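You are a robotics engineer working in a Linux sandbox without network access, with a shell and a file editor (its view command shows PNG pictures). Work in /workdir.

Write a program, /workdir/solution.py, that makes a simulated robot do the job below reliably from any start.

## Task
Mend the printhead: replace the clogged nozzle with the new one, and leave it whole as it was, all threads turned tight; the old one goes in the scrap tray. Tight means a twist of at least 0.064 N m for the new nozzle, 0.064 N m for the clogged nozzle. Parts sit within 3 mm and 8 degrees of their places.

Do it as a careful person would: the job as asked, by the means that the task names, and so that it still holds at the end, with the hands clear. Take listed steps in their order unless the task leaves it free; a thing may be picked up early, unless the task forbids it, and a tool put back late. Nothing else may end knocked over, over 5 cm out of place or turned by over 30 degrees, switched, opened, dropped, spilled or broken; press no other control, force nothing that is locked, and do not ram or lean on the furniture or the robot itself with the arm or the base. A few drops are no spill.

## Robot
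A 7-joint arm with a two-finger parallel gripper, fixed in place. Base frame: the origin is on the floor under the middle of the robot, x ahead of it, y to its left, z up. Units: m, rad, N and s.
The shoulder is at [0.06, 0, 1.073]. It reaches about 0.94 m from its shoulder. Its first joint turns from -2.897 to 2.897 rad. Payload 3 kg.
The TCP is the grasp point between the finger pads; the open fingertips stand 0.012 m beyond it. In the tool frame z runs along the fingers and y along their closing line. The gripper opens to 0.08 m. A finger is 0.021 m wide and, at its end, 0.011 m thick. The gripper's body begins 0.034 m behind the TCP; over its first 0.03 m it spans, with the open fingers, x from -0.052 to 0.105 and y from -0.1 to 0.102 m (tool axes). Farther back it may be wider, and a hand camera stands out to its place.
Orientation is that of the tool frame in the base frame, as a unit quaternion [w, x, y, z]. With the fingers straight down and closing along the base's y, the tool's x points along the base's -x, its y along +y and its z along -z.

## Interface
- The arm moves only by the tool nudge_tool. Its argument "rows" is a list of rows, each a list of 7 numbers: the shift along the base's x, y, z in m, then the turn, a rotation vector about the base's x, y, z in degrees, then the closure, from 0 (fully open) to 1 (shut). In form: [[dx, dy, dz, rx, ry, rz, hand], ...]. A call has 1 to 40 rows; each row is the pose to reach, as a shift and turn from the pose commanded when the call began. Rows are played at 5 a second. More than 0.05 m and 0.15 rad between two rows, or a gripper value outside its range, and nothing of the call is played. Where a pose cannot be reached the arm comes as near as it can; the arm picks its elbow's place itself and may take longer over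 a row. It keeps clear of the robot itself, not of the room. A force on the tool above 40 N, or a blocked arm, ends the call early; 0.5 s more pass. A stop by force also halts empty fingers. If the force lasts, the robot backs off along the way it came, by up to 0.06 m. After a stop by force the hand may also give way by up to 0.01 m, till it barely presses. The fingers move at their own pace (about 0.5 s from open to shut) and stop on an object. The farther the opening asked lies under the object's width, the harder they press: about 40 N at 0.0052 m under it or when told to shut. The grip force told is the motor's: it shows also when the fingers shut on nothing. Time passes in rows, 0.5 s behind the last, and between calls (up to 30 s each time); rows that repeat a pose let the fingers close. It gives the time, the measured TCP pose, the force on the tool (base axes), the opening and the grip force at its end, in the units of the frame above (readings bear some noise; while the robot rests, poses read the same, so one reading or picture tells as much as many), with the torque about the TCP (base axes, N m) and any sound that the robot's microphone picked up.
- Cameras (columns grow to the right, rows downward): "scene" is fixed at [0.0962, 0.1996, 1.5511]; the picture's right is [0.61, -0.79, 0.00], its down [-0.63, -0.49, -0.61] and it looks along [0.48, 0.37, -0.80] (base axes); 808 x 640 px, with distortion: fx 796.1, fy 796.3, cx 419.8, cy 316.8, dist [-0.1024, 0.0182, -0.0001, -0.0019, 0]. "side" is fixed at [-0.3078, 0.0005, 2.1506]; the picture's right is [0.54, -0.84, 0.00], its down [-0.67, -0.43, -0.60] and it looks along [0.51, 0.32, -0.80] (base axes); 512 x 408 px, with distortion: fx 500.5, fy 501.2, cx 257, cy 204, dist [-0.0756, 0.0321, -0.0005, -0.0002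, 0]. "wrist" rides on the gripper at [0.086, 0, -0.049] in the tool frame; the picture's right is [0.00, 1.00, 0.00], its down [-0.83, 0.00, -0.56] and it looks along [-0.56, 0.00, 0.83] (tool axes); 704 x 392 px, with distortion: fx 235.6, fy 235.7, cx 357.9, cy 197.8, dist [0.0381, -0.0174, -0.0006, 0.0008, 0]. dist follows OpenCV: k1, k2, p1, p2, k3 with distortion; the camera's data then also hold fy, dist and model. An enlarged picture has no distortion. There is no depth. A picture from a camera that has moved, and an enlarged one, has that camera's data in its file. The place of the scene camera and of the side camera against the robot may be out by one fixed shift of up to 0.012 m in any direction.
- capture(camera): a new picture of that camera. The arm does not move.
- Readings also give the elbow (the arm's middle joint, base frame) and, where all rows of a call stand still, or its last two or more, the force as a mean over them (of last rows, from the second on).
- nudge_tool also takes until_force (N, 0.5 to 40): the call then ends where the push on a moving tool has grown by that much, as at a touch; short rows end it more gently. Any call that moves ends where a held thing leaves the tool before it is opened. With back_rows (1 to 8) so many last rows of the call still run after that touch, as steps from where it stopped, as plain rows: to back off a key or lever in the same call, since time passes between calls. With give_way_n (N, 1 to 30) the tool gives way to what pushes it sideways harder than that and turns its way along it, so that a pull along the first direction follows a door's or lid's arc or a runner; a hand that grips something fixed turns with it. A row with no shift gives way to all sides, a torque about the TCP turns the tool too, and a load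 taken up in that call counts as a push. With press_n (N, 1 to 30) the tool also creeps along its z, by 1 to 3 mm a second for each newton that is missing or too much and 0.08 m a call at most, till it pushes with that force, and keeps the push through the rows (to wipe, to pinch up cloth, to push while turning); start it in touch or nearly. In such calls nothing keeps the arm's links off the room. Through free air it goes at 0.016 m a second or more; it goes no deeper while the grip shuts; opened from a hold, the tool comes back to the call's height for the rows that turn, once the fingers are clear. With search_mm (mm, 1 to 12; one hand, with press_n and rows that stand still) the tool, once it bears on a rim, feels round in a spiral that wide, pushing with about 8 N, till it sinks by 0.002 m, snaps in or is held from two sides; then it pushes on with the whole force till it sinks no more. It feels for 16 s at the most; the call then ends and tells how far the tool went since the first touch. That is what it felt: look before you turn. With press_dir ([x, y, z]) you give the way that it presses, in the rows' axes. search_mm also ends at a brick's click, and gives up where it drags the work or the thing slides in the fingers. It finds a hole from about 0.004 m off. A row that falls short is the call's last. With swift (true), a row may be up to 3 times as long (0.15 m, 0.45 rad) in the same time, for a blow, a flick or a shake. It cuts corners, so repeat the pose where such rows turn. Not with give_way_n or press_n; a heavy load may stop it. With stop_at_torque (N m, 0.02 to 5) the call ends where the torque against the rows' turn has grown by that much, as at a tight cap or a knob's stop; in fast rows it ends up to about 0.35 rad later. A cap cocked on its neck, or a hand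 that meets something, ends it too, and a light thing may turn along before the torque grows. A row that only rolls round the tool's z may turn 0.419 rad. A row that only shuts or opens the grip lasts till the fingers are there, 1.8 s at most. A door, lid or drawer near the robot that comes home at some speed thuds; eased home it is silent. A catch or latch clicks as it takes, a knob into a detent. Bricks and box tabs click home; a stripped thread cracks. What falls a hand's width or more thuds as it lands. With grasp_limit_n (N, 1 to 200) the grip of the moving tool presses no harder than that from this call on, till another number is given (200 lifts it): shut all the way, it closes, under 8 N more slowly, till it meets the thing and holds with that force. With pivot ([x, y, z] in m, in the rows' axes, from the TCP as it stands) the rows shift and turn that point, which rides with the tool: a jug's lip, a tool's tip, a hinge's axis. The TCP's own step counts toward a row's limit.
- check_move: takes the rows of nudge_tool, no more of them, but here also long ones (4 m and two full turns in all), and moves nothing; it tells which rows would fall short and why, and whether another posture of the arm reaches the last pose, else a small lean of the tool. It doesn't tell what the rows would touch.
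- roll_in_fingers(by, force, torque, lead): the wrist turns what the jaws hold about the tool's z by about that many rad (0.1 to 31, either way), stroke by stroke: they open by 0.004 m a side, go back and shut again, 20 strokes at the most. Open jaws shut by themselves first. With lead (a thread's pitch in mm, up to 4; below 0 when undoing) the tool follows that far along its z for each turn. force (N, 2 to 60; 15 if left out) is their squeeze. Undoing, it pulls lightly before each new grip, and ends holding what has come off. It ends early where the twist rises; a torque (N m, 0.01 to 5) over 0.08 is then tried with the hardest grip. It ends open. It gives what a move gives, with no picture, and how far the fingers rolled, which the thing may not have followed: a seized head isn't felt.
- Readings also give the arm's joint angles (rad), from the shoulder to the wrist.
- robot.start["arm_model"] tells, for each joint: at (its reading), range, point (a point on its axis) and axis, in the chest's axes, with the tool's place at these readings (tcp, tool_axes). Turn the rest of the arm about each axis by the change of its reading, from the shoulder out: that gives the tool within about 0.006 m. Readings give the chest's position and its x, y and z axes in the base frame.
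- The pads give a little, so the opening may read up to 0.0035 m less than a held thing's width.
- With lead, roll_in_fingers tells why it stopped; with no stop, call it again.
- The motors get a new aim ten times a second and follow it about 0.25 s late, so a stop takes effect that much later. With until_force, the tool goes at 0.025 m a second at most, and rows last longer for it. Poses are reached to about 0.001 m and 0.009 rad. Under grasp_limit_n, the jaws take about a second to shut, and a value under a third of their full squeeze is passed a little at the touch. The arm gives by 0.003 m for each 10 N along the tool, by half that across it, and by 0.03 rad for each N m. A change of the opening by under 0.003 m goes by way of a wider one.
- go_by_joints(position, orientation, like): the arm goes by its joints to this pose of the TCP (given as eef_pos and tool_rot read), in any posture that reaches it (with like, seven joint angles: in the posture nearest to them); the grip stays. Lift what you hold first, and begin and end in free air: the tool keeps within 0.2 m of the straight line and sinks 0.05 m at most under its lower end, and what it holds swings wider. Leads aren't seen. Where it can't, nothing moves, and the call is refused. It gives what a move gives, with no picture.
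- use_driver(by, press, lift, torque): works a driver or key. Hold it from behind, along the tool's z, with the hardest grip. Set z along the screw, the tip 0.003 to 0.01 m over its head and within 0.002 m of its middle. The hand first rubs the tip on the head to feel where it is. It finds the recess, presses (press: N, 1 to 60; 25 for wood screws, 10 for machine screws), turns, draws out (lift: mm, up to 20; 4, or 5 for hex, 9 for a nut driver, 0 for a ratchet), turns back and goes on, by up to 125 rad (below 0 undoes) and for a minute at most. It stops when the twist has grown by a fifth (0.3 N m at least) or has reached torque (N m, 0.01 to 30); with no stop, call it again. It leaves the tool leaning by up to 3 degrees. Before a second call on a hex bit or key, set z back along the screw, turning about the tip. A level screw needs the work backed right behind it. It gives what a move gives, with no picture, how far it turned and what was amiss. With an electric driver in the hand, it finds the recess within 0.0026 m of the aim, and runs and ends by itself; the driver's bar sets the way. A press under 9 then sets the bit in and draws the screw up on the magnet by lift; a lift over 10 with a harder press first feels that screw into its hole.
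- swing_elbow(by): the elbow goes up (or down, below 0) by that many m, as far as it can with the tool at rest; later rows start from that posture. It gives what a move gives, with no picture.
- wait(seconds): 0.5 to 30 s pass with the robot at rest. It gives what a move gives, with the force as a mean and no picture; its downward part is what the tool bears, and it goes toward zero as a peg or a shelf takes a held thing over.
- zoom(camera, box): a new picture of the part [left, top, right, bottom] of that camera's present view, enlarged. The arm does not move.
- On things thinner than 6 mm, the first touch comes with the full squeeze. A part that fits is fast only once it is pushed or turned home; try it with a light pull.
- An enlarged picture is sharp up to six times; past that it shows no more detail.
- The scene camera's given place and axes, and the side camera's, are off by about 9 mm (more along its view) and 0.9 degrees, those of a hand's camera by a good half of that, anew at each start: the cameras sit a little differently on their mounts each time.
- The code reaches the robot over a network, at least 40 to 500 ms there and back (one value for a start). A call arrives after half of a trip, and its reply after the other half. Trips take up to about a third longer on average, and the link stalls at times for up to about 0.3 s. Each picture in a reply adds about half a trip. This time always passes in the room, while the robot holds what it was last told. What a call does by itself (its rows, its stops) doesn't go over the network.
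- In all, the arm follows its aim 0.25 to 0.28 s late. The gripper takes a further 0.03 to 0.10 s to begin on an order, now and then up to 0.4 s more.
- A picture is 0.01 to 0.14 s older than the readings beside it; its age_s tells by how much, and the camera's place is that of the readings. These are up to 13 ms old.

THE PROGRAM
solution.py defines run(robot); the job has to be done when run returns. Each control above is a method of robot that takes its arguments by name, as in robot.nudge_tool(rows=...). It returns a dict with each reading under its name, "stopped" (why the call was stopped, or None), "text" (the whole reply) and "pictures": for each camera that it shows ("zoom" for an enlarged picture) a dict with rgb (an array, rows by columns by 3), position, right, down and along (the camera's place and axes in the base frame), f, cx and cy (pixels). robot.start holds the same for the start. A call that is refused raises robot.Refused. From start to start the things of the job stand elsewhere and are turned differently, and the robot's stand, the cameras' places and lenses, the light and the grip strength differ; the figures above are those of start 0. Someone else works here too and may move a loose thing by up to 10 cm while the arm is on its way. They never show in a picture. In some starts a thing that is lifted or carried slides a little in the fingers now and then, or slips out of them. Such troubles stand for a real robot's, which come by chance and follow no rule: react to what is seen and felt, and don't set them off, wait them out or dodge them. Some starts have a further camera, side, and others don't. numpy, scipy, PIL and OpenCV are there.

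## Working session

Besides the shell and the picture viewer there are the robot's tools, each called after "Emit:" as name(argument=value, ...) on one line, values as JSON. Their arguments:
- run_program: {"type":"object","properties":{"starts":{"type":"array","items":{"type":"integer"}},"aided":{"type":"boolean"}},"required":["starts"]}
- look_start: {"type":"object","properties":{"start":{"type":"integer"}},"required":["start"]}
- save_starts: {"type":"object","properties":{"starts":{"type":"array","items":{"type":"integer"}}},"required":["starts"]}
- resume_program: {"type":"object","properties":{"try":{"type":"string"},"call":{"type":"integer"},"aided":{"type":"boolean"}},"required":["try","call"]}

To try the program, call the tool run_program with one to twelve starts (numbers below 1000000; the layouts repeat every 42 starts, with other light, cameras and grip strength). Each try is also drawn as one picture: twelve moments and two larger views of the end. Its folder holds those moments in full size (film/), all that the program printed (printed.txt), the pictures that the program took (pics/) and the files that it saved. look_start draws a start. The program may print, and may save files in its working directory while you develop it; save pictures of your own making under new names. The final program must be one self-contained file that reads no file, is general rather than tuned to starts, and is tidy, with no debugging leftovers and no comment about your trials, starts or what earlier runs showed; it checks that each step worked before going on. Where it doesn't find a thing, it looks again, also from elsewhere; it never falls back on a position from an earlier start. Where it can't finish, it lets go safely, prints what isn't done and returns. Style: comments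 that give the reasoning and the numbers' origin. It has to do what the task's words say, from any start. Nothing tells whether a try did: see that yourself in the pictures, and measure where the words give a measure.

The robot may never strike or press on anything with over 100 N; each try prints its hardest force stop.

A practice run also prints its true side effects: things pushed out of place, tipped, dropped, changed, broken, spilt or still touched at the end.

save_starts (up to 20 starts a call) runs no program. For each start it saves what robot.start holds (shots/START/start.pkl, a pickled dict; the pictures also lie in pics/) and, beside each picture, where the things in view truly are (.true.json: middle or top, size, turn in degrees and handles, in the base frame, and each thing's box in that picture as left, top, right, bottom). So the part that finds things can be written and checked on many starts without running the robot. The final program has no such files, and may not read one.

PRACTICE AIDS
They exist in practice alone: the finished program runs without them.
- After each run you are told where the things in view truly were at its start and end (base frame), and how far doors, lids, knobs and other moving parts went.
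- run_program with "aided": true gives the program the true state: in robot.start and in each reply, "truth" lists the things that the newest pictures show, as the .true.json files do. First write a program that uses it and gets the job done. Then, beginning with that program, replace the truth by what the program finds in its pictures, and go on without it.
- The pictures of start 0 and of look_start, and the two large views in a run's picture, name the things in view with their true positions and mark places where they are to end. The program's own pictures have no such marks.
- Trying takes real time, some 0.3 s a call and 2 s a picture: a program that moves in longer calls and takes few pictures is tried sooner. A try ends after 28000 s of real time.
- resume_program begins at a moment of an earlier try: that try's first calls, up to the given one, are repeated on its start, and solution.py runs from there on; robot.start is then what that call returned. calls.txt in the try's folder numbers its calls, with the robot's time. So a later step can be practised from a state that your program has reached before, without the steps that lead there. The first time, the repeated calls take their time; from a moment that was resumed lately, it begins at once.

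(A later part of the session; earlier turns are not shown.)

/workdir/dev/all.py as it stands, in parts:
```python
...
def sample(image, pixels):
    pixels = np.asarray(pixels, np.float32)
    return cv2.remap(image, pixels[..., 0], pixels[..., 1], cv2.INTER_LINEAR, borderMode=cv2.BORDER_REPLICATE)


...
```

Emit:
run_program(starts=[30,31,32,33,34,35])

```text
start 30: the program ran to its end; ended at 488 s after 195 calls; force stops 0; side effects: none; picture: runs/041_start30/film.png
truly, at the start (base frame, m): new nozzle middle [0.405, 0.443, 0.76], turned -97.0 degrees; heater cover middle [0.53, 0.456, 0.818], turned 0.0 degrees; clogged nozzle middle [0.53, 0.456, 0.821], turned 0.0 degrees; scrap tray top [0.412, 0.542, 0.744], turned 1.0 degrees; ring finger tip middle [0.164, 0.448, 0.852], turned to 0.0 degrees (shut 0.0, open 95.0); index finger tip middle [0.091, 0.448, 0.85], turned to 0.0 degrees (shut 0.0, open 95.0); ring finger link middle [0.169, 0.448, 0.814], turned to 0.0 degrees (shut 0.0, open 95.0); thumb tip middle [0.125, 0.448, 0.82], turned to 0.0 degrees (shut 0.0, open 95.0); index finger link middle [0.083, 0.448, 0.814], turned to 0.0 degrees (shut 0.0, open 95.0); long finger link middle [0.217, 0.424, 0.795], turned to 85.0 degrees (shut 0.0, open 95.0); printed ring finger middle [0.171, 0.448, 0.78], turned 0.0 degrees; printed long finger middle [0.217, 0.447, 0.78], turned 0.0 degrees; printed thumb middle [0.125, 0.448, 0.78], turned 0.0 degrees; long finger tip middle [0.219, 0.399, 0.777], turned to 85.0 degrees (shut 0.0, open 95.0); printed index finger middle [0.079, 0.448, 0.78], turned 0.0 degrees; little finger link middle [0.033, 0.43, 0.795], turned to 85.0 degrees (shut 0.0, open 95.0)
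truly, at the end (base frame, m): new nozzle middle [0.53, 0.456, 0.821], turned -67.0 degrees; heater cover middle [0.53, 0.456, 0.818], turned 0.0 degrees; clogged nozzle middle [0.411, 0.541, 0.752], turned -29.0 degrees; scrap tray top [0.412, 0.542, 0.744], turned 1.0 degrees; nozzle block middle [0.494, 0.36, 0.753], turned 19.0 degrees; long finger link middle [0.217, 0.424, 0.795], turned to 85.0 degrees (shut 0.0, open 95.0); ring finger tip middle [0.164, 0.448, 0.852], turned to 0.0 degrees (shut 0.0, open 95.0); long finger tip middle [0.219, 0.399, 0.777], turned to 85.0 degrees (shut 0.0, open 95.0); printed long finger middle [0.217, 0.447, 0.78], turned 0.0 degrees; ring finger link middle [0.169, 0.448, 0.814], turned to 0.0 degrees (shut 0.0, open 95.0); scrap tray middle [0.412, 0.542, 0.751], turned 1.0 degrees; printed ring finger middle [0.171, 0.448, 0.78], turned 0.0 degrees; thumb tip middle [0.125, 0.448, 0.82], turned to 0.0 degrees (shut 0.0, open 95.0); index finger tip middle [0.091, 0.448, 0.85], turned to 0.0 degrees (shut 0.0, open 95.0); printed thumb middle [0.125, 0.448, 0.78], turned 0.0 degrees; index finger link middle [0.083, 0.448, 0.814], turned to 0.0 degrees (shut 0.0, open 95.0)
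truly, parts that move: ring finger tip turns from 0 (shut) to 95 (open) degrees: 0 at the start, 0 to 0 on the way, 0 at the end; index finger tip turns from 0 (shut) to 95 (open) degrees: 0 at the start, 0 to 0 on the way, 0 at the end; ring finger link turns from 0 (shut) to 95 (open) degrees: 0 at the start, 0 to 0 on the way, 0 at the end; thumb tip turns from 0 (shut) to 95 (open) degrees: 0 at the start, 0 to 0 on the way, 0 at the end; index finger link turns from 0 (shut) to 95 (open) degrees: 0 at the start, 0 to 0 on the way, 0 at the end; long finger link turns from 0 (shut) to 95 (open) degrees: 85 at the start, 85 to 85 on the way, 85 at the end; long finger tip turns from 0 (shut) to 95 (open) degrees: 85 at the start, 85 to 85 on the way, 85 at the end; little finger link turns from 0 (shut) to 95 (open) degrees: 85 at the start, 85 to 85 on the way, 85 at the end
The printhead is mended.

start 31: the program ran to its end; ended at 497 s after 195 calls; force stops 0; side effects: none; picture: runs/041_start31/film.png
truly, at the start (base frame, m): new nozzle middle [0.543, 0.401, 0.76], turned 12.0 degrees; heater cover middle [0.53, 0.506, 0.818], turned 0.0 degrees; clogged nozzle middle [0.53, 0.506, 0.821], turned 0.0 degrees; scrap tray top [0.401, 0.589, 0.744], turned -7.0 degrees
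truly, at the end (base frame, m): new nozzle middle [0.53, 0.506, 0.821], turned -2.0 degrees; heater cover middle [0.53, 0.506, 0.818], turned 0.0 degrees; clogged nozzle middle [0.402, 0.583, 0.752], turned 172.0 degrees; scrap tray top [0.401, 0.589, 0.744], turned -7.0 degrees; nozzle block middle [0.392, 0.423, 0.753], turned 15.0 degrees; long finger link middle [0.217, 0.474, 0.795], turned to 85.0 degrees (shut 0.0, open 95.0); ring finger tip middle [0.164, 0.498, 0.852], turned to 0.0 degrees (shut 0.0, open 95.0); long finger tip middle [0.219, 0.449, 0.777], turned to 85.0 degrees (shut 0.0, open 95.0); printed long finger middle [0.217, 0.497, 0.78], turned 0.0 degrees; ring finger link middle [0.168, 0.498, 0.814], turned to 0.0 degrees (shut 0.0, open 95.0); scrap tray middle [0.401, 0.589, 0.751], turned -7.0 degrees; printed ring finger middle [0.171, 0.498, 0.78], turned 0.0 degrees; thumb tip middle [0.125, 0.498, 0.82], turned to 0.0 degrees (shut 0.0, open 95.0); index finger tip middle [0.091, 0.498, 0.85], turned to 0.0 degrees (shut 0.0, open 95.0); printed thumb middle [0.125, 0.498, 0.78], turned 0.0 degrees; index finger link middle [0.083, 0.498, 0.814], turned to 0.0 degrees (shut 0.0, open 95.0)
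truly, parts that move: ring finger tip turns from 0 (shut) to 95 (open) degrees: 0 at the start, 0 to 0 on the way, 0 at the end; long finger link turns from 0 (shut) to 95 (open) degrees: 85 at the start, 85 to 85 on the way, 85 at the end; long finger tip turns from 0 (shut) to 95 (open) degrees: 85 at the start, 85 to 85 on the way, 85 at the end; ring finger link turns from 0 (shut) to 95 (open) degrees: 0 at the start, 0 to 0 on the way, 0 at the end; thumb tip turns from 0 (shut) to 95 (open) degrees: 0 at the start, 0 to 0 on the way, 0 at the end; index finger tip turns from 0 (shut) to 95 (open) degrees: 0 at the start, 0 to 0 on the way, 0 at the end; index finger link turns from 0 (shut) to 95 (open) degrees: 0 at the start, 0 to 0 on the way, 0 at the end
The printhead is mended.

start 32: the program ran to its end; ended at 517 s after 197 calls; force stops 0; side effects: none; picture: runs/041_start32/film.png
truly, at the start (base frame, m): new nozzle middle [0.239, 0.498, 0.76], turned 78.0 degrees; heater cover middle [0.43, 0.556, 0.818], turned 0.0 degrees; clogged nozzle middle [0.43, 0.556, 0.821], turned 0.0 degrees; scrap tray top [0.278, 0.665, 0.744], turned 28.0 degrees; ring finger tip middle [0.064, 0.548, 0.852], turned to 0.0 degrees (shut 0.0, open 95.0); index finger tip middle [-0.009, 0.548, 0.85], turned to 0.0 degrees (shut 0.0, open 95.0); thumb tip middle [0.025, 0.548, 0.82], turned to 0.0 degrees (shut 0.0, open 95.0); ring finger link middle [0.068, 0.548, 0.814], turned to 0.0 degrees (shut 0.0, open 95.0); index finger link middle [-0.017, 0.548, 0.814], turned to 0.0 degrees (shut 0.0, open 95.0); long finger link middle [0.117, 0.524, 0.795], turned to 85.0 degrees (shut 0.0, open 95.0); printed ring finger middle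 [0.071, 0.548, 0.78], turned 0.0 degrees; printed thumb middle [0.025, 0.548, 0.78], turned 0.0 degrees; printed long finger middle [0.117, 0.547, 0.78], turned 0.0 degrees; long finger tip middle [0.119, 0.499, 0.777], turned to 85.0 degrees (shut 0.0, open 95.0); printed index finger middle [-0.021, 0.548, 0.78], turned 0.0 degrees; little finger link middle [-0.067, 0.53, 0.795], turned to 85.0 degrees (shut 0.0, open 95.0)
truly, at the end (base frame, m): new nozzle middle [0.43, 0.556, 0.821], turned 107.0 degrees; heater cover middle [0.43, 0.556, 0.818], turned 0.0 degrees; clogged nozzle middle [0.278, 0.671, 0.752], turned -167.0 degrees; scrap tray top [0.278, 0.665, 0.744], turned 28.0 degrees; nozzle block middle [0.417, 0.462, 0.753], turned -34.0 degrees; long finger link middle [0.117, 0.524, 0.795], turned to 85.0 degrees (shut 0.0, open 95.0); long finger tip middle [0.119, 0.499, 0.777], turned to 85.0 degrees (shut 0.0, open 95.0); ring finger tip middle [0.064, 0.548, 0.852], turned to 0.0 degrees (shut 0.0, open 95.0); printed long finger middle [0.117, 0.547, 0.78], turned 0.0 degrees; ring finger link middle [0.068, 0.548, 0.814], turned to 0.0 degrees (shut 0.0, open 95.0); scrap tray middle [0.278, 0.665, 0.751], turned 28.0 degrees; printed ring finger middle [0.071, 0.548, 0.78], turned 0.0 degrees; thumb tip middle [0.025, 0.548, 0.82], turned to 0.0 degrees (shut 0.0, open 95.0); index finger tip middle [-0.009, 0.548, 0.85], turned to 0.0 degrees (shut 0.0, open 95.0); printed thumb middle [0.025, 0.548, 0.78], turned 0.0 degrees; index finger link middle [-0.017, 0.548, 0.814], turned to 0.0 degrees (shut 0.0, open 95.0)
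truly, parts that move: ring finger tip turns from 0 (shut) to 95 (open) degrees: 0 at the start, 0 to 0 on the way, 0 at the end; index finger tip turns from 0 (shut) to 95 (open) degrees: 0 at the start, 0 to 0 on the way, 0 at the end; thumb tip turns from 0 (shut) to 95 (open) degrees: 0 at the start, 0 to 0 on the way, 0 at the end; ring finger link turns from 0 (shut) to 95 (open) degrees: 0 at the start, 0 to 0 on the way, 0 at the end; index finger link turns from 0 (shut) to 95 (open) degrees: 0 at the start, 0 to 0 on the way, 0 at the end; long finger link turns from 0 (shut) to 95 (open) degrees: 85 at the start, 85 to 85 on the way, 85 at the end; long finger tip turns from 0 (shut) to 95 (open) degrees: 85 at the start, 85 to 85 on the way, 85 at the end; little finger link turns from 0 (shut) to 95 (open) degrees: 85 at the start, 85 to 85 on the way, 85 at the end
The printhead is mended.

start 33: the program ran to its end; ended at 530 s after 206 calls; force stops 0; side effects: none; picture: runs/041_start33/film.png
truly, at the start (base frame, m): new nozzle middle [0.601, 0.522, 0.76], turned -105.0 degrees; heater cover middle [0.68, 0.406, 0.818], turned 0.0 degrees; clogged nozzle middle [0.68, 0.406, 0.821], turned 0.0 degrees; scrap tray top [0.663, 0.309, 0.744], turned -153.0 degrees; long finger tip middle [0.369, 0.349, 0.777], turned to 85.0 degrees (shut 0.0, open 95.0); long finger link middle [0.367, 0.374, 0.795], turned to 85.0 degrees (shut 0.0, open 95.0); ring finger tip middle [0.314, 0.398, 0.852], turned to 0.0 degrees (shut 0.0, open 95.0); scrap tray middle [0.663, 0.309, 0.751], turned -153.0 degrees; ring finger link middle [0.318, 0.398, 0.814], turned to 0.0 degrees (shut 0.0, open 95.0); printed long finger middle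 [0.367, 0.397, 0.78], turned 0.0 degrees; thumb tip middle [0.275, 0.398, 0.82], turned to 0.0 degrees (shut 0.0, open 95.0); printed ring finger middle [0.321, 0.398, 0.78], turned 0.0 degrees; index finger tip middle [0.241, 0.398, 0.85], turned to 0.0 degrees (shut 0.0, open 95.0); nozzle block middle [0.48, 0.424, 0.753], turned 9.0 degrees
truly, at the end (base frame, m): new nozzle middle [0.68, 0.406, 0.821], turned -165.0 degrees; heater cover middle [0.68, 0.406, 0.818], turned 0.0 degrees; clogged nozzle middle [0.668, 0.308, 0.752], turned 116.0 degrees; scrap tray top [0.664, 0.31, 0.744], turned -153.0 degrees; ring finger tip middle [0.314, 0.398, 0.852], turned to 0.0 degrees (shut 0.0, open 95.0); long finger link middle [0.367, 0.374, 0.795], turned to 85.0 degrees (shut 0.0, open 95.0); nozzle block middle [0.48, 0.424, 0.753], turned 9.0 degrees; long finger tip middle [0.369, 0.349, 0.777], turned to 85.0 degrees (shut 0.0, open 95.0); scrap tray middle [0.664, 0.31, 0.751], turned -153.0 degrees; printed long finger middle [0.367, 0.397, 0.78], turned 0.0 degrees; ring finger link middle [0.318, 0.398, 0.814], turned to 0.0 degrees (shut 0.0, open 95.0); printed ring finger middle [0.321, 0.398, 0.78], turned 0.0 degrees; thumb tip middle [0.275, 0.398, 0.82], turned to 0.0 degrees (shut 0.0, open 95.0); index finger tip middle [0.241, 0.398, 0.85], turned to 0.0 degrees (shut 0.0, open 95.0); printed thumb middle [0.275, 0.398, 0.78], turned 0.0 degrees; index finger link middle [0.233, 0.398, 0.814], turned to 0.0 degrees (shut 0.0, open 95.0)
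truly, parts that move: long finger tip turns from 0 (shut) to 95 (open) degrees: 85 at the start, 85 to 85 on the way, 85 at the end; long finger link turns from 0 (shut) to 95 (open) degrees: 85 at the start, 85 to 85 on the way, 85 at the end; ring finger tip turns from 0 (shut) to 95 (open) degrees: 0 at the start, 0 to 0 on the way, 0 at the end; ring finger link turns from 0 (shut) to 95 (open) degrees: 0 at the start, 0 to 0 on the way, 0 at the end; thumb tip turns from 0 (shut) to 95 (open) degrees: 0 at the start, 0 to 0 on the way, 0 at the end; index finger tip turns from 0 (shut) to 95 (open) degrees: 0 at the start, 0 to 0 on the way, 0 at the end; index finger link turns from 0 (shut) to 95 (open) degrees: 0 at the start, 0 to 0 on the way, 0 at the end
The printhead is mended.

start 34: the program ran to its end; ended at 555 s after 196 calls; force stops 0; side effects: none; picture: runs/041_start34/film.png
truly, at the start (base frame, m): new nozzle middle [0.357, 0.471, 0.76], turned 43.0 degrees; heater cover middle [0.43, 0.556, 0.818], turned 0.0 degrees; scrap tray top [0.325, 0.677, 0.744], turned 173.0 degrees
truly, at the end (base frame, m): new nozzle middle [0.43, 0.556, 0.821], turned 88.0 degrees; heater cover middle [0.43, 0.556, 0.818], turned 0.0 degrees; clogged nozzle middle [0.328, 0.692, 0.752], turned 173.0 degrees; scrap tray top [0.325, 0.677, 0.744], turned 173.0 degrees; nozzle block middle [0.24, 0.585, 0.753], turned 3.0 degrees; long finger link middle [0.117, 0.524, 0.795], turned to 85.0 degrees (shut 0.0, open 95.0); long finger tip middle [0.119, 0.499, 0.777], turned to 85.0 degrees (shut 0.0, open 95.0); ring finger tip middle [0.064, 0.548, 0.852], turned to 0.0 degrees (shut 0.0, open 95.0); printed long finger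 middle [0.117, 0.547, 0.78], turned 0.0 degrees; ring finger link middle [0.069, 0.548, 0.814], turned to 0.0 degrees (shut 0.0, open 95.0); scrap tray middle [0.325, 0.677, 0.751], turned 173.0 degrees; printed ring finger middle [0.071, 0.548, 0.78], turned 0.0 degrees; thumb tip middle [0.025, 0.548, 0.82], turned to 0.0 degrees (shut 0.0, open 95.0); index finger tip middle [-0.009, 0.548, 0.85], turned to 0.0 degrees (shut 0.0, open 95.0); printed thumb middle [0.025, 0.548, 0.78], turned 0.0 degrees; index finger link middle [-0.017, 0.548, 0.814], turned to 0.0 degrees (shut 0.0, open 95.0)
truly, parts that move: long finger link turns from 0 (shut) to 95 (open) degrees: 85 at the start, 85 to 85 on the way, 85 at the end; ring finger tip turns from 0 (shut) to 95 (open) degrees: 0 at the start, 0 to 0 on the way, 0 at the end; long finger tip turns from 0 (shut) to 95 (open) degrees: 85 at the start, 85 to 85 on the way, 85 at the end; ring finger link turns from 0 (shut) to 95 (open) degrees: 0 at the start, 0 to 0 on the way, 0 at the end; thumb tip turns from 0 (shut) to 95 (open) degrees: 0 at the start, 0 to 0 on the way, 0 at the end; index finger tip turns from 0 (shut) to 95 (open) degrees: 0 at the start, 0 to 0 on the way, 0 at the end; index finger link turns from 0 (shut) to 95 (open) degrees: 0 at the start, 0 to 0 on the way, 0 at the end
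The printhead is mended.

start 35: the program ran to its end; ended at 513 s after 196 calls; force stops 0; side effects: none; picture: runs/041_start35/film.png
truly, at the start (base frame, m): new nozzle middle [0.863, 0.06, 0.76], turned 63.0 degrees; heater cover middle [0.768, 0.018, 0.818], turned -45.0 degrees; scrap tray top [0.739, 0.142, 0.744], turned -101.0 degrees
truly, at the end (base frame, m): new nozzle middle [0.768, 0.018, 0.821], turned -116.0 degrees; heater cover middle [0.768, 0.018, 0.818], turned -45.0 degrees; clogged nozzle middle [0.74, 0.145, 0.752], turned -116.0 degrees; scrap tray top [0.74, 0.142, 0.744], turned -101.0 degrees; long finger link middle [0.524, 0.217, 0.795], turned to 85.0 degrees (shut 0.0, open 95.0); ring finger tip middle [0.503, 0.272, 0.852], turned to 0.0 degrees (shut 0.0, open 95.0); long finger tip middle [0.508, 0.198, 0.777], turned to 85.0 degrees (shut 0.0, open 95.0); printed long finger middle [0.541, 0.234, 0.78], turned -45.0 degrees; scrap tray middle [0.74, 0.142, 0.751], turned -101.0 degrees; ring finger link middle [0.507, 0.268, 0.814], turned to 0.0 degrees (shut 0.0, open 95.0); nozzle block middle [0.66, 0.217, 0.753], turned -61.0 degrees; printed ring finger middle [0.508, 0.267, 0.78], turned -45.0 degrees; thumb tip middle [0.476, 0.299, 0.82], turned to 0.0 degrees (shut 0.0, open 95.0); index finger tip middle [0.452, 0.323, 0.85], turned to 0.0 degrees (shut 0.0, open 95.0); printed thumb middle [0.476, 0.299, 0.78], turned -45.0 degrees; index finger link middle [0.446, 0.329, 0.814], turned to 0.0 degrees (shut 0.0, open 95.0)
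truly, parts that move: long finger link turns from 0 (shut) to 95 (open) degrees: 85 at the start, 85 to 85 on the way, 85 at the end; ring finger tip turns from 0 (shut) to 95 (open) degrees: 0 at the start, 0 to 0 on the way, 0 at the end; long finger tip turns from 0 (shut) to 95 (open) degrees: 85 at the start, 85 to 85 on the way, 85 at the end; ring finger link turns from 0 (shut) to 95 (open) degrees: 0 at the start, 0 to 0 on the way, 0 at the end; thumb tip turns from 0 (shut) to 95 (open) degrees: 0 at the start, 0 to 0 on the way, 0 at the end; index finger tip turns from 0 (shut) to 95 (open) degrees: 0 at the start, 0 to 0 on the way, 0 at the end; index finger link turns from 0 (shut) to 95 (open) degrees: 0 at the start, 0 to 0 on the way, 0 at the end
The printhead is mended.
```

Emit:
run_program(starts=[36,37,38,39,40,41])

```text
start 36: the program ran to its end; ended at 521 s after 195 calls; force stops 0; side effects: none; picture: runs/042_start36/film.png
truly, at the start (base frame, m): new nozzle middle [0.439, 0.52, 0.76], turned -1.0 degrees; heater cover middle [0.53, 0.556, 0.818], turned 0.0 degrees; clogged nozzle middle [0.53, 0.556, 0.821], turned 0.0 degrees; scrap tray top [0.352, 0.642, 0.744], turned -14.0 degrees; ring finger tip middle [0.164, 0.548, 0.852], turned to 0.0 degrees (shut 0.0, open 95.0); index finger tip middle [0.091, 0.548, 0.85], turned to 0.0 degrees (shut 0.0, open 95.0); long finger tip middle [0.219, 0.499, 0.777], turned to 85.0 degrees (shut 0.0, open 95.0); long finger link middle [0.217, 0.524, 0.795], turned to 85.0 degrees (shut 0.0, open 95.0); ring finger link middle [0.168, 0.548, 0.814], turned to 0.0 degrees (shut 0.0, open 95.0); thumb tip middle [0.125, 0.548, 0.82], turned to 0.0 degrees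 (shut 0.0, open 95.0); index finger link middle [0.083, 0.548, 0.814], turned to 0.0 degrees (shut 0.0, open 95.0); printed long finger middle [0.217, 0.547, 0.78], turned 0.0 degrees; printed ring finger middle [0.171, 0.548, 0.78], turned 0.0 degrees; printed thumb middle [0.125, 0.548, 0.78], turned 0.0 degrees; little finger tip middle [0.034, 0.511, 0.782], turned to 85.0 degrees (shut 0.0, open 95.0); little finger link middle [0.033, 0.53, 0.795], turned to 85.0 degrees (shut 0.0, open 95.0)
truly, at the end (base frame, m): new nozzle middle [0.53, 0.556, 0.821], turned -1.0 degrees; heater cover middle [0.53, 0.556, 0.818], turned 1.0 degrees; clogged nozzle middle [0.349, 0.637, 0.752], turned -14.0 degrees; scrap tray top [0.352, 0.642, 0.744], turned -14.0 degrees; nozzle block middle [0.347, 0.502, 0.753], turned 11.0 degrees; long finger link middle [0.217, 0.524, 0.795], turned to 85.0 degrees (shut 0.0, open 95.0); ring finger tip middle [0.164, 0.548, 0.852], turned to 0.0 degrees (shut 0.0, open 95.0); long finger tip middle [0.219, 0.499, 0.777], turned to 85.0 degrees (shut 0.0, open 95.0); printed long finger middle [0.217, 0.547, 0.78], turned 0.0 degrees; ring finger link middle [0.168, 0.548, 0.814], turned to 0.0 degrees (shut 0.0, open 95.0); scrap tray middle [0.352, 0.642, 0.751], turned -14.0 degrees; printed ring finger middle [0.171, 0.548, 0.78], turned 0.0 degrees; thumb tip middle [0.125, 0.548, 0.82], turned to 0.0 degrees (shut 0.0, open 95.0); index finger tip middle [0.091, 0.548, 0.85], turned to 0.0 degrees (shut 0.0, open 95.0); printed thumb middle [0.125, 0.548, 0.78], turned 0.0 degrees; index finger link middle [0.083, 0.548, 0.814], turned to 0.0 degrees (shut 0.0, open 95.0)
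truly, parts that move: ring finger tip turns from 0 (shut) to 95 (open) degrees: 0 at the start, 0 to 0 on the way, 0 at the end; index finger tip turns from 0 (shut) to 95 (open) degrees: 0 at the start, 0 to 0 on the way, 0 at the end; long finger tip turns from 0 (shut) to 95 (open) degrees: 85 at the start, 85 to 85 on the way, 85 at the end; long finger link turns from 0 (shut) to 95 (open) degrees: 85 at the start, 85 to 85 on the way, 85 at the end; ring finger link turns from 0 (shut) to 95 (open) degrees: 0 at the start, 0 to 0 on the way, 0 at the end; thumb tip turns from 0 (shut) to 95 (open) degrees: 0 at the start, 0 to 0 on the way, 0 at the end; index finger link turns from 0 (shut) to 95 (open) degrees: 0 at the start, 0 to 0 on the way, 0 at the end; little finger tip turns from 0 (shut) to 95 (open) degrees: 85 at the start, 85 to 85 on the way, 85 at the end
The printhead is mended.

start 37: the program ran to its end; ended at 525 s after 192 calls; force stops 0; side effects: none; picture: runs/042_start37/film.png
truly, at the start (base frame, m): new nozzle middle [0.335, 0.538, 0.76], turned 101.0 degrees; heater cover middle [0.53, 0.506, 0.818], turned 0.0 degrees; clogged nozzle middle [0.53, 0.506, 0.821], turned 0.0 degrees; scrap tray top [0.435, 0.572, 0.744], turned -84.0 degrees; desk lamp middle [0.73, -0.29, 1.128], turned -70.0 degrees
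truly, at the end (base frame, m): new nozzle middle [0.53, 0.506, 0.821], turned -4.0 degrees; heater cover middle [0.53, 0.506, 0.818], turned -1.0 degrees; clogged nozzle middle [0.439, 0.573, 0.752], turned 96.0 degrees; scrap tray top [0.435, 0.572, 0.744], turned -84.0 degrees; nozzle block middle [0.344, 0.467, 0.753], turned -3.0 degrees; long finger link middle [0.217, 0.474, 0.795], turned to 85.0 degrees (shut 0.0, open 95.0); ring finger tip middle [0.164, 0.498, 0.852], turned to 0.0 degrees (shut 0.0, open 95.0); long finger tip middle [0.219, 0.449, 0.777], turned to 85.0 degrees (shut 0.0, open 95.0); printed long finger middle [0.217, 0.497, 0.78], turned 0.0 degrees; scrap tray middle [0.435, 0.572, 0.751], turned -84.0 degrees; ring finger link middle [0.169, 0.498, 0.814], turned to 0.0 degrees (shut 0.0, open 95.0); printed ring finger middle [0.171, 0.498, 0.78], turned 0.0 degrees; thumb tip middle [0.125, 0.498, 0.82], turned to 0.0 degrees (shut 0.0, open 95.0); index finger tip middle [0.091, 0.498, 0.85], turned to 0.0 degrees (shut 0.0, open 95.0); printed thumb middle [0.125, 0.498, 0.78], turned 0.0 degrees; index finger link middle [0.083, 0.498, 0.814], turned to 0.0 degrees (shut 0.0, open 95.0)
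truly, parts that move: long finger link turns from 0 (shut) to 95 (open) degrees: 85 at the start, 85 to 85 on the way, 85 at the end; ring finger tip turns from 0 (shut) to 95 (open) degrees: 0 at the start, 0 to 0 on the way, 0 at the end; long finger tip turns from 0 (shut) to 95 (open) degrees: 85 at the start, 85 to 85 on the way, 85 at the end; ring finger link turns from 0 (shut) to 95 (open) degrees: 0 at the start, 0 to 0 on the way, 0 at the end; thumb tip turns from 0 (shut) to 95 (open) degrees: 0 at the start, 0 to 0 on the way, 0 at the end; index finger tip turns from 0 (shut) to 95 (open) degrees: 0 at the start, 0 to 0 on the way, 0 at the end; index finger link turns from 0 (shut) to 95 (open) degrees: 0 at the start, 0 to 0 on the way, 0 at the end
The printhead is mended.

start 38: the program ran to its end; ended at 495 s after 195 calls; force stops 0; side effects: none; picture: runs/042_start38/film.png
truly, at the start (base frame, m): new nozzle middle [0.849, -0.067, 0.76], turned 75.0 degrees; heater cover middle [0.768, -0.052, 0.818], turned -45.0 degrees; clogged nozzle middle [0.768, -0.052, 0.821], turned -45.0 degrees; scrap tray top [0.736, 0.069, 0.744], turned -135.0 degrees
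truly, at the end (base frame, m): new nozzle middle [0.768, -0.052, 0.821], turned 119.0 degrees; heater cover middle [0.768, -0.052, 0.818], turned -51.0 degrees; clogged nozzle middle [0.732, 0.073, 0.752], turned -120.0 degrees; scrap tray top [0.738, 0.069, 0.744], turned -135.0 degrees; long finger link middle [0.524, 0.147, 0.795], turned to 85.0 degrees (shut 0.0, open 95.0); ring finger tip middle [0.503, 0.201, 0.852], turned to 0.0 degrees (shut 0.0, open 95.0); long finger tip middle [0.508, 0.128, 0.777], turned to 85.0 degrees (shut 0.0, open 95.0); nozzle block middle [0.635, 0.123, 0.753], turned -13.0 degrees; printed long finger middle [0.541, 0.163, 0.78], turned -45.0 degrees; scrap tray middle [0.738, 0.069, 0.751], turned -135.0 degrees; ring finger link middle [0.507, 0.198, 0.814], turned to 0.0 degrees (shut 0.0, open 95.0); printed ring finger middle [0.508, 0.196, 0.78], turned -45.0 degrees; index finger tip middle [0.452, 0.252, 0.85], turned to 0.0 degrees (shut 0.0, open 95.0); printed thumb middle [0.476, 0.228, 0.78], turned -45.0 degrees; index finger link middle [0.446, 0.258, 0.814], turned to 0.0 degrees (shut 0.0, open 95.0); finger holder middle [0.482, 0.234, 0.758], turned -45.0 degrees
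truly, parts that move: ring finger tip turns from 0 (shut) to 95 (open) degrees: 0 at the start, 0 to 0 on the way, 0 at the end; long finger link turns from 0 (shut) to 95 (open) degrees: 85 at the start, 85 to 85 on the way, 85 at the end; long finger tip turns from 0 (shut) to 95 (open) degrees: 85 at the start, 85 to 85 on the way, 85 at the end; ring finger link turns from 0 (shut) to 95 (open) degrees: 0 at the start, 0 to 0 on the way, 0 at the end; thumb tip turns from 0 (shut) to 95 (open) degrees: 0 at the start, 0 to 0 on the way, 0 at the end; index finger tip turns from 0 (shut) to 95 (open) degrees: 0 at the start, 0 to 0 on the way, 0 at the end; index finger link turns from 0 (shut) to 95 (open) degrees: 0 at the start, 0 to 0 on the way, 0 at the end; little finger link turns from 0 (shut) to 95 (open) degrees: 85 at the start, 85 to 85 on the way, 85 at the end
The printhead is mended.

start 39: the program ran to its end; ended at 540 s after 195 calls; force stops 0; side effects: none; picture: runs/042_start39/film.png
truly, at the start (base frame, m): new nozzle middle [0.846, 0.158, 0.76], turned -127.0 degrees; heater cover middle [0.803, 0.054, 0.818], turned -45.0 degrees; clogged nozzle middle [0.803, 0.054, 0.821], turned -45.0 degrees; scrap tray top [0.73, 0.21, 0.744], turned -63.0 degrees; index finger tip middle [0.487, 0.359, 0.85], turned to 0.0 degrees (shut 0.0, open 95.0); little finger link middle [0.433, 0.387, 0.795], turned to 85.0 degrees (shut 0.0, open 95.0); index finger link middle [0.482, 0.364, 0.814], turned to 0.0 degrees (shut 0.0, open 95.0); ring finger tip middle [0.539, 0.307, 0.852], turned to 0.0 degrees (shut 0.0, open 95.0); little finger tip middle [0.421, 0.372, 0.782], turned to 85.0 degrees (shut 0.0,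 open 95.0); thumb tip middle [0.511, 0.334, 0.82], turned to 0.0 degrees (shut 0.0, open 95.0); printed little finger middle [0.446, 0.399, 0.78], turned -45.0 degrees; printed index finger middle [0.479, 0.367, 0.78], turned -45.0 degrees; printed robot hand middle [0.359, 0.541, 0.818], turned -45.0 degrees; ring finger link middle [0.542, 0.304, 0.814], turned to 0.0 degrees (shut 0.0, open 95.0); printed thumb middle [0.511, 0.334, 0.78], turned -45.0 degrees; printed ring finger middle [0.544, 0.302, 0.78], turned -45.0 degrees
truly, at the end (base frame, m): new nozzle middle [0.803, 0.054, 0.821], turned -38.0 degrees; heater cover middle [0.803, 0.054, 0.818], turned -45.0 degrees; clogged nozzle middle [0.73, 0.211, 0.752], turned 72.0 degrees; scrap tray top [0.731, 0.21, 0.744], turned -63.0 degrees; nozzle block middle [0.694, 0.058, 0.753], turned -81.0 degrees; long finger link middle [0.559, 0.253, 0.795], turned to 85.0 degrees (shut 0.0, open 95.0); ring finger tip middle [0.539, 0.307, 0.852], turned to 0.0 degrees (shut 0.0, open 95.0); long finger tip middle [0.543, 0.234, 0.777], turned to 85.0 degrees (shut 0.0, open 95.0); printed long finger middle [0.576, 0.269, 0.78], turned -45.0 degrees; scrap tray middle [0.731, 0.21, 0.751], turned -63.0 degrees; ring finger link middle [0.542, 0.304, 0.814], turned to 0.0 degrees (shut 0.0, open 95.0); printed ring finger middle [0.544, 0.302, 0.78], turned -45.0 degrees; thumb tip middle [0.511, 0.334, 0.82], turned to 0.0 degrees (shut 0.0, open 95.0); index finger tip middle [0.487, 0.359, 0.85], turned to 0.0 degrees (shut 0.0, open 95.0); printed thumb middle [0.511, 0.334, 0.78], turned -45.0 degrees; index finger link middle [0.482, 0.364, 0.814], turned to 0.0 degrees (shut 0.0, open 95.0)
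truly, parts that move: index finger tip turns from 0 (shut) to 95 (open) degrees: 0 at the start, 0 to 0 on the way, 0 at the end; little finger link turns from 0 (shut) to 95 (open) degrees: 85 at the start, 85 to 85 on the way, 85 at the end; index finger link turns from 0 (shut) to 95 (open) degrees: 0 at the start, 0 to 0 on the way, 0 at the end; ring finger tip turns from 0 (shut) to 95 (open) degrees: 0 at the start, 0 to 0 on the way, 0 at the end; little finger tip turns from 0 (shut) to 95 (open) degrees: 85 at the start, 85 to 85 on the way, 85 at the end; thumb tip turns from 0 (shut) to 95 (open) degrees: 0 at the start, 0 to 0 on the way, 0 at the end; ring finger link turns from 0 (shut) to 95 (open) degrees: 0 at the start, 0 to 0 on the way, 0 at the end; long finger link turns from 0 (shut) to 95 (open) degrees: 85 at the start, 85 to 85 on the way, 85 at the end
The printhead is mended.

start 40: the program ran to its end; ended at 576 s after 216 calls; force stops 0; side effects: none; picture: runs/042_start40/film.png
truly, at the start (base frame, m): new nozzle middle [0.331, 0.517, 0.76], turned -177.0 degrees; heater cover middle [0.53, 0.606, 0.818], turned 0.0 degrees; clogged nozzle middle [0.53, 0.606, 0.821], turned 0.0 degrees; scrap tray top [0.422, 0.668, 0.744], turned -134.0 degrees; nozzle block middle [0.395, 0.529, 0.753], turned -26.0 degrees
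truly, at the end (base frame, m): new nozzle middle [0.53, 0.606, 0.821], turned -163.0 degrees; heater cover middle [0.53, 0.606, 0.818], turned -18.0 degrees; clogged nozzle middle [0.429, 0.667, 0.752], turned 60.0 degrees; scrap tray top [0.423, 0.668, 0.744], turned -134.0 degrees; nozzle block middle [0.395, 0.529, 0.753], turned -26.0 degrees; long finger link middle [0.217, 0.574, 0.795], turned to 85.0 degrees (shut 0.0, open 95.0); long finger tip middle [0.219, 0.549, 0.777], turned to 85.0 degrees (shut 0.0, open 95.0); ring finger tip middle [0.164, 0.598, 0.852], turned to 0.0 degrees (shut 0.0, open 95.0); scrap tray middle [0.423, 0.668, 0.751], turned -134.0 degrees; printed long finger middle [0.217, 0.597, 0.78], turned 0.0 degrees; ring finger link middle [0.169, 0.598, 0.814], turned to 0.0 degrees (shut 0.0, open 95.0); printed ring finger middle [0.171, 0.598, 0.78], turned 0.0 degrees; thumb tip middle [0.125, 0.598, 0.82], turned to 0.0 degrees (shut 0.0, open 95.0); index finger tip middle [0.091, 0.598, 0.85], turned to 0.0 degrees (shut 0.0, open 95.0); printed thumb middle [0.125, 0.598, 0.78], turned 0.0 degrees; index finger link middle [0.083, 0.598, 0.814], turned to 0.0 degrees (shut 0.0, open 95.0)
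truly, parts that move: long finger link turns from 0 (shut) to 95 (open) degrees: 85 at the start, 85 to 85 on the way, 85 at the end; long finger tip turns from 0 (shut) to 95 (open) degrees: 85 at the start, 85 to 85 on the way, 85 at the end; ring finger tip turns from 0 (shut) to 95 (open) degrees: 0 at the start, 0 to 0 on the way, 0 at the end; ring finger link turns from 0 (shut) to 95 (open) degrees: 0 at the start, 0 to 0 on the way, 0 at the end; thumb tip turns from 0 (shut) to 95 (open) degrees: 0 at the start, 0 to 0 on the way, 0 at the end; index finger tip turns from 0 (shut) to 95 (open) degrees: 0 at the start, 0 to 0 on the way, 0 at the end; index finger link turns from 0 (shut) to 95 (open) degrees: 0 at the start, 0 to 0 on the way, 0 at the end
Trying again: the cover is no longer where it was seen.
The printhead is mended.

start 41: the program ran to its end; ended at 516 s after 193 calls; force stops 0; side effects: none; picture: runs/042_start41/film.png
truly, at the start (base frame, m): new nozzle middle [0.556, 0.337, 0.76], turned -28.0 degrees; heater cover middle [0.58, 0.456, 0.818], turned 0.0 degrees; scrap tray top [0.523, 0.549, 0.744], turned 165.0 degrees; ring finger tip middle [0.214, 0.448, 0.852], turned to 0.0 degrees (shut 0.0, open 95.0); index finger tip middle [0.141, 0.448, 0.85], turned to 0.0 degrees (shut 0.0, open 95.0); thumb tip middle [0.175, 0.448, 0.82], turned to 0.0 degrees (shut 0.0, open 95.0); ring finger link middle [0.219, 0.448, 0.814], turned to 0.0 degrees (shut 0.0, open 95.0); long finger link middle [0.267, 0.424, 0.795], turned to 85.0 degrees (shut 0.0, open 95.0); index finger link middle [0.133, 0.448, 0.814], turned to 0.0 degrees (shut 0.0, open 95.0); long finger tip middle [0.269, 0.399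, 0.777], turned to 85.0 degrees (shut 0.0, open 95.0); printed ring finger middle [0.221, 0.448, 0.78], turned 0.0 degrees; printed long finger middle [0.267, 0.447, 0.78], turned 0.0 degrees; printed thumb middle [0.175, 0.448, 0.78], turned 0.0 degrees; printed index finger middle [0.129, 0.448, 0.78], turned 0.0 degrees; little finger link middle [0.083, 0.43, 0.795], turned to 85.0 degrees (shut 0.0, open 95.0); little finger tip middle [0.085, 0.411, 0.782], turned to 85.0 degrees (shut 0.0, open 95.0)
truly, at the end (base frame, m): new nozzle middle [0.58, 0.456, 0.821], turned -14.0 degrees; heater cover middle [0.58, 0.456, 0.818], turned 0.0 degrees; clogged nozzle middle [0.524, 0.556, 0.752], turned -164.0 degrees; scrap tray top [0.523, 0.55, 0.744], turned 166.0 degrees; long finger link middle [0.267, 0.424, 0.795], turned to 85.0 degrees (shut 0.0, open 95.0); nozzle block middle [0.397, 0.48, 0.753], turned 0.0 degrees; ring finger tip middle [0.214, 0.448, 0.852], turned to 0.0 degrees (shut 0.0, open 95.0); long finger tip middle [0.269, 0.399, 0.777], turned to 85.0 degrees (shut 0.0, open 95.0); printed long finger middle [0.267, 0.447, 0.78], turned 0.0 degrees; ring finger link middle [0.219, 0.448, 0.814], turned to 0.0 degrees (shut 0.0, open 95.0); printed ring finger middle [0.221, 0.448, 0.78], turned 0.0 degrees; scrap tray middle [0.523, 0.55, 0.751], turned 166.0 degrees; thumb tip middle [0.175, 0.448, 0.82], turned to 0.0 degrees (shut 0.0, open 95.0); index finger tip middle [0.141, 0.448, 0.85], turned to 0.0 degrees (shut 0.0, open 95.0); printed thumb middle [0.175, 0.448, 0.78], turned 0.0 degrees; index finger link middle [0.133, 0.448, 0.814], turned to 0.0 degrees (shut 0.0, open 95.0)
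truly, parts that move: ring finger tip turns from 0 (shut) to 95 (open) degrees: 0 at the start, 0 to 0 on the way, 0 at the end; index finger tip turns from 0 (shut) to 95 (open) degrees: 0 at the start, 0 to 0 on the way, 0 at the end; thumb tip turns from 0 (shut) to 95 (open) degrees: 0 at the start, 0 to 0 on the way, 0 at the end; ring finger link turns from 0 (shut) to 95 (open) degrees: 0 at the start, 0 to 0 on the way, 0 at the end; long finger link turns from 0 (shut) to 95 (open) degrees: 85 at the start, 85 to 85 on the way, 85 at the end; index finger link turns from 0 (shut) to 95 (open) degrees: 0 at the start, 0 to 0 on the way, 0 at the end; long finger tip turns from 0 (shut) to 95 (open) degrees: 85 at the start, 85 to 85 on the way, 85 at the end; little finger link turns from 0 (shut) to 95 (open) degrees: 85 at the start, 85 to 85 on the way, 85 at the end
The printhead is mended.
```

```bash
cd /workdir; ls runs/042_start40 runs/042_start40/film; python3 - <<'E'
from PIL import Image, ImageDraw
import glob
runs=sorted(glob.glob('runs/04[12]_start*'),key=lambda r:int(r.split('start')[1]))
sheet=Image.new('RGB',(4*480,3*300))
for i,r in enumerate(runs):
    im=Image.open(r+'/film.png'); w,h=im.size
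    c=im.crop((0,600,w//2,h)).resize((480,300))
    ImageDraw.Draw(c).text((4,4),r[5:],fill='white')
    sheet.paste(c,(i%4*480,i//4*300))
sheet.save('/tmp/ends.png')
E
grep -c roll_in runs/04[12]_start*/calls.txt
```

```text
runs/042_start40:
calls.txt
film
film.png
pics
printed.txt
solution.py

runs/042_start40/film:
00_0s.png
01_29s.png
02_41s.png
03_65s.png
04_83s.png
05_187s.png
06_215s.png
07_271s.png
08_322s.png
09_443s.png
10_503s.png
11_576s.png
runs/041_start30/calls.txt:5
runs/041_start31/calls.txt:5
runs/041_start32/calls.txt:5
runs/041_start33/calls.txt:5
runs/041_start34/calls.txt:5
runs/041_start35/calls.txt:5
runs/042_start36/calls.txt:5
runs/042_start37/calls.txt:5
runs/042_start38/calls.txt:5
runs/042_start39/calls.txt:5
runs/042_start40/calls.txt:5
runs/042_start41/calls.txt:5
```

View /tmp/ends.png

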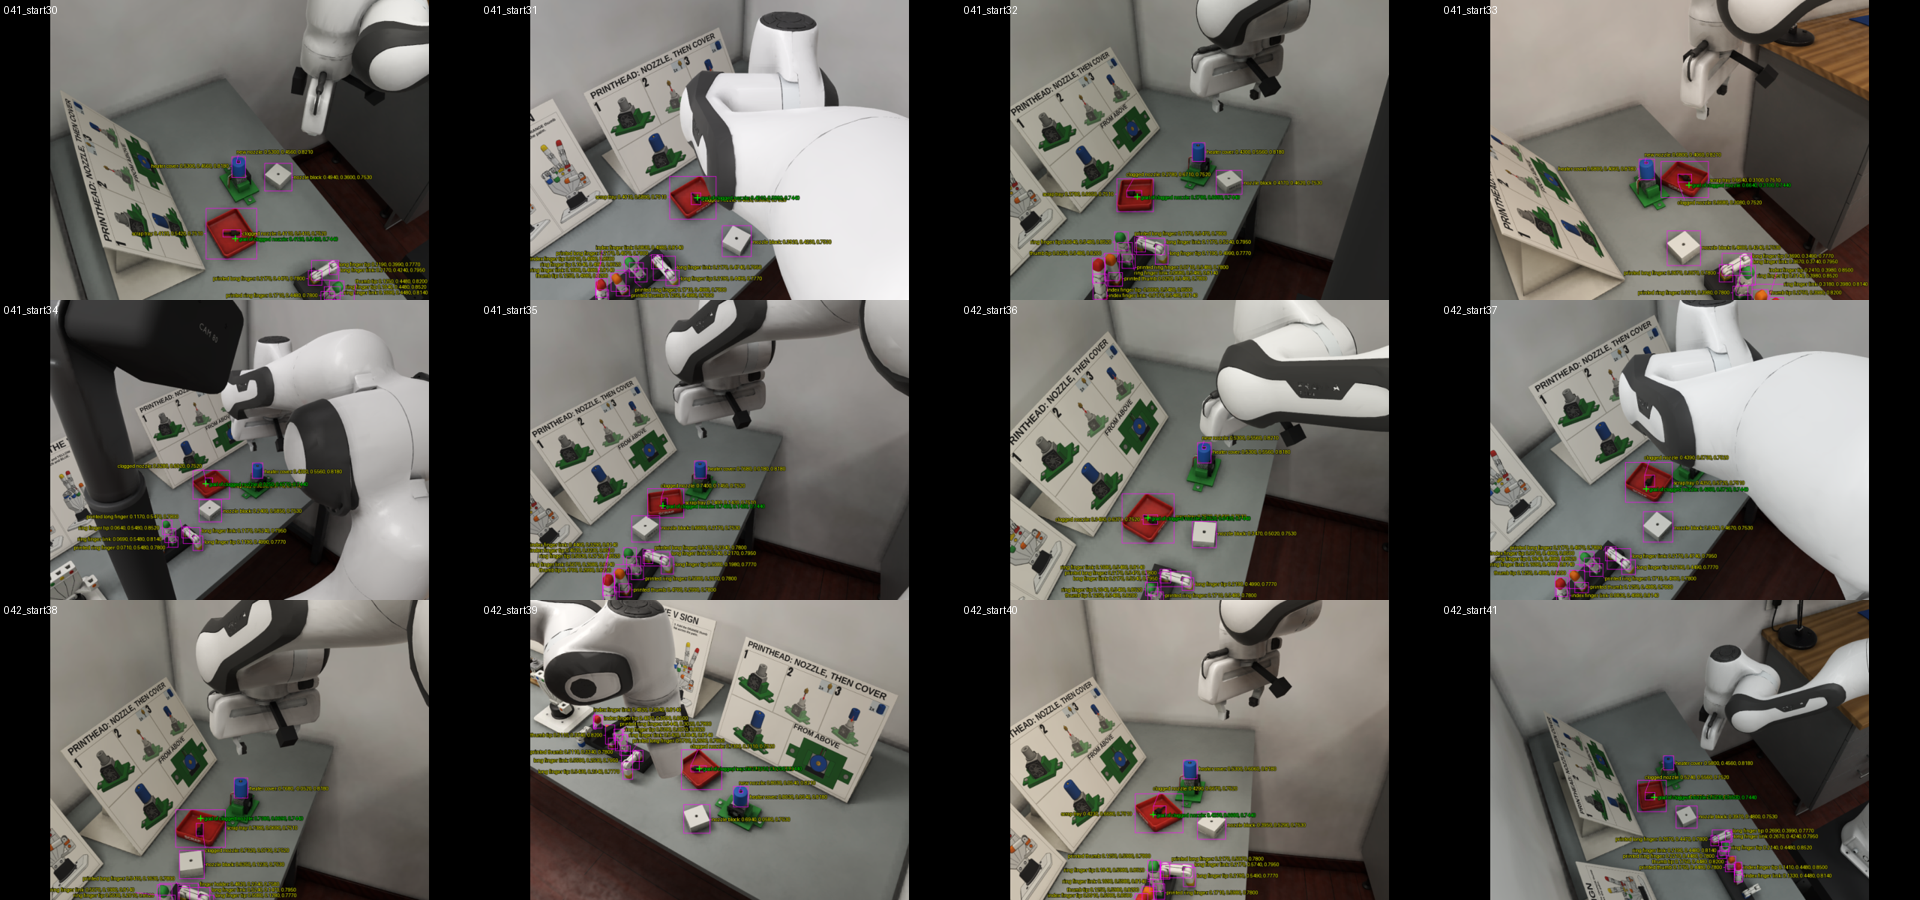

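View /workdir/runs/042_start40/film.png

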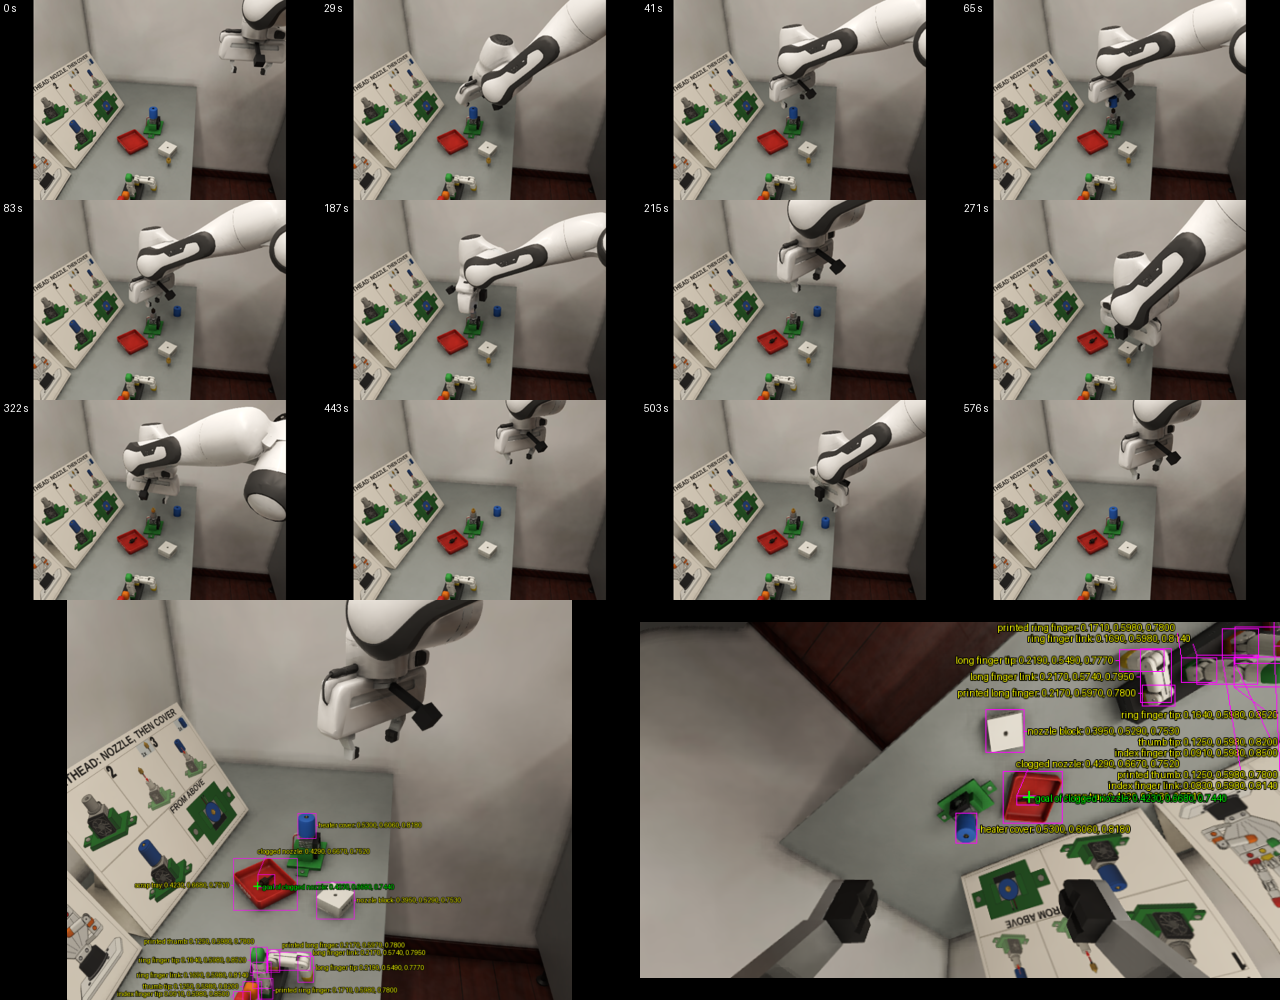

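```bash
cd /workdir; df -h . | tail -1; python3 -c "
import random
random.seed(20241221)
s=random.sample(range(300,1000000),24); print(s,[x%42 for x in s])"
```

```text
/dev/vda        252G  4.4G   77G   6% /
[350365, 873524, 171743, 571118, 730397, 250782, 399187, 490077, 412968, 884534, 552680, 698815, 747208, 696326, 38902, 82522, 380590, 277709, 904672, 90649, 760164, 840575, 594028, 39463] [1, 8, 5, 2, 17, 0, 19, 21, 24, 14, 2, 19, 28, 8, 10, 34, 28, 5, 34, 13, 6, 29, 22, 25]
```

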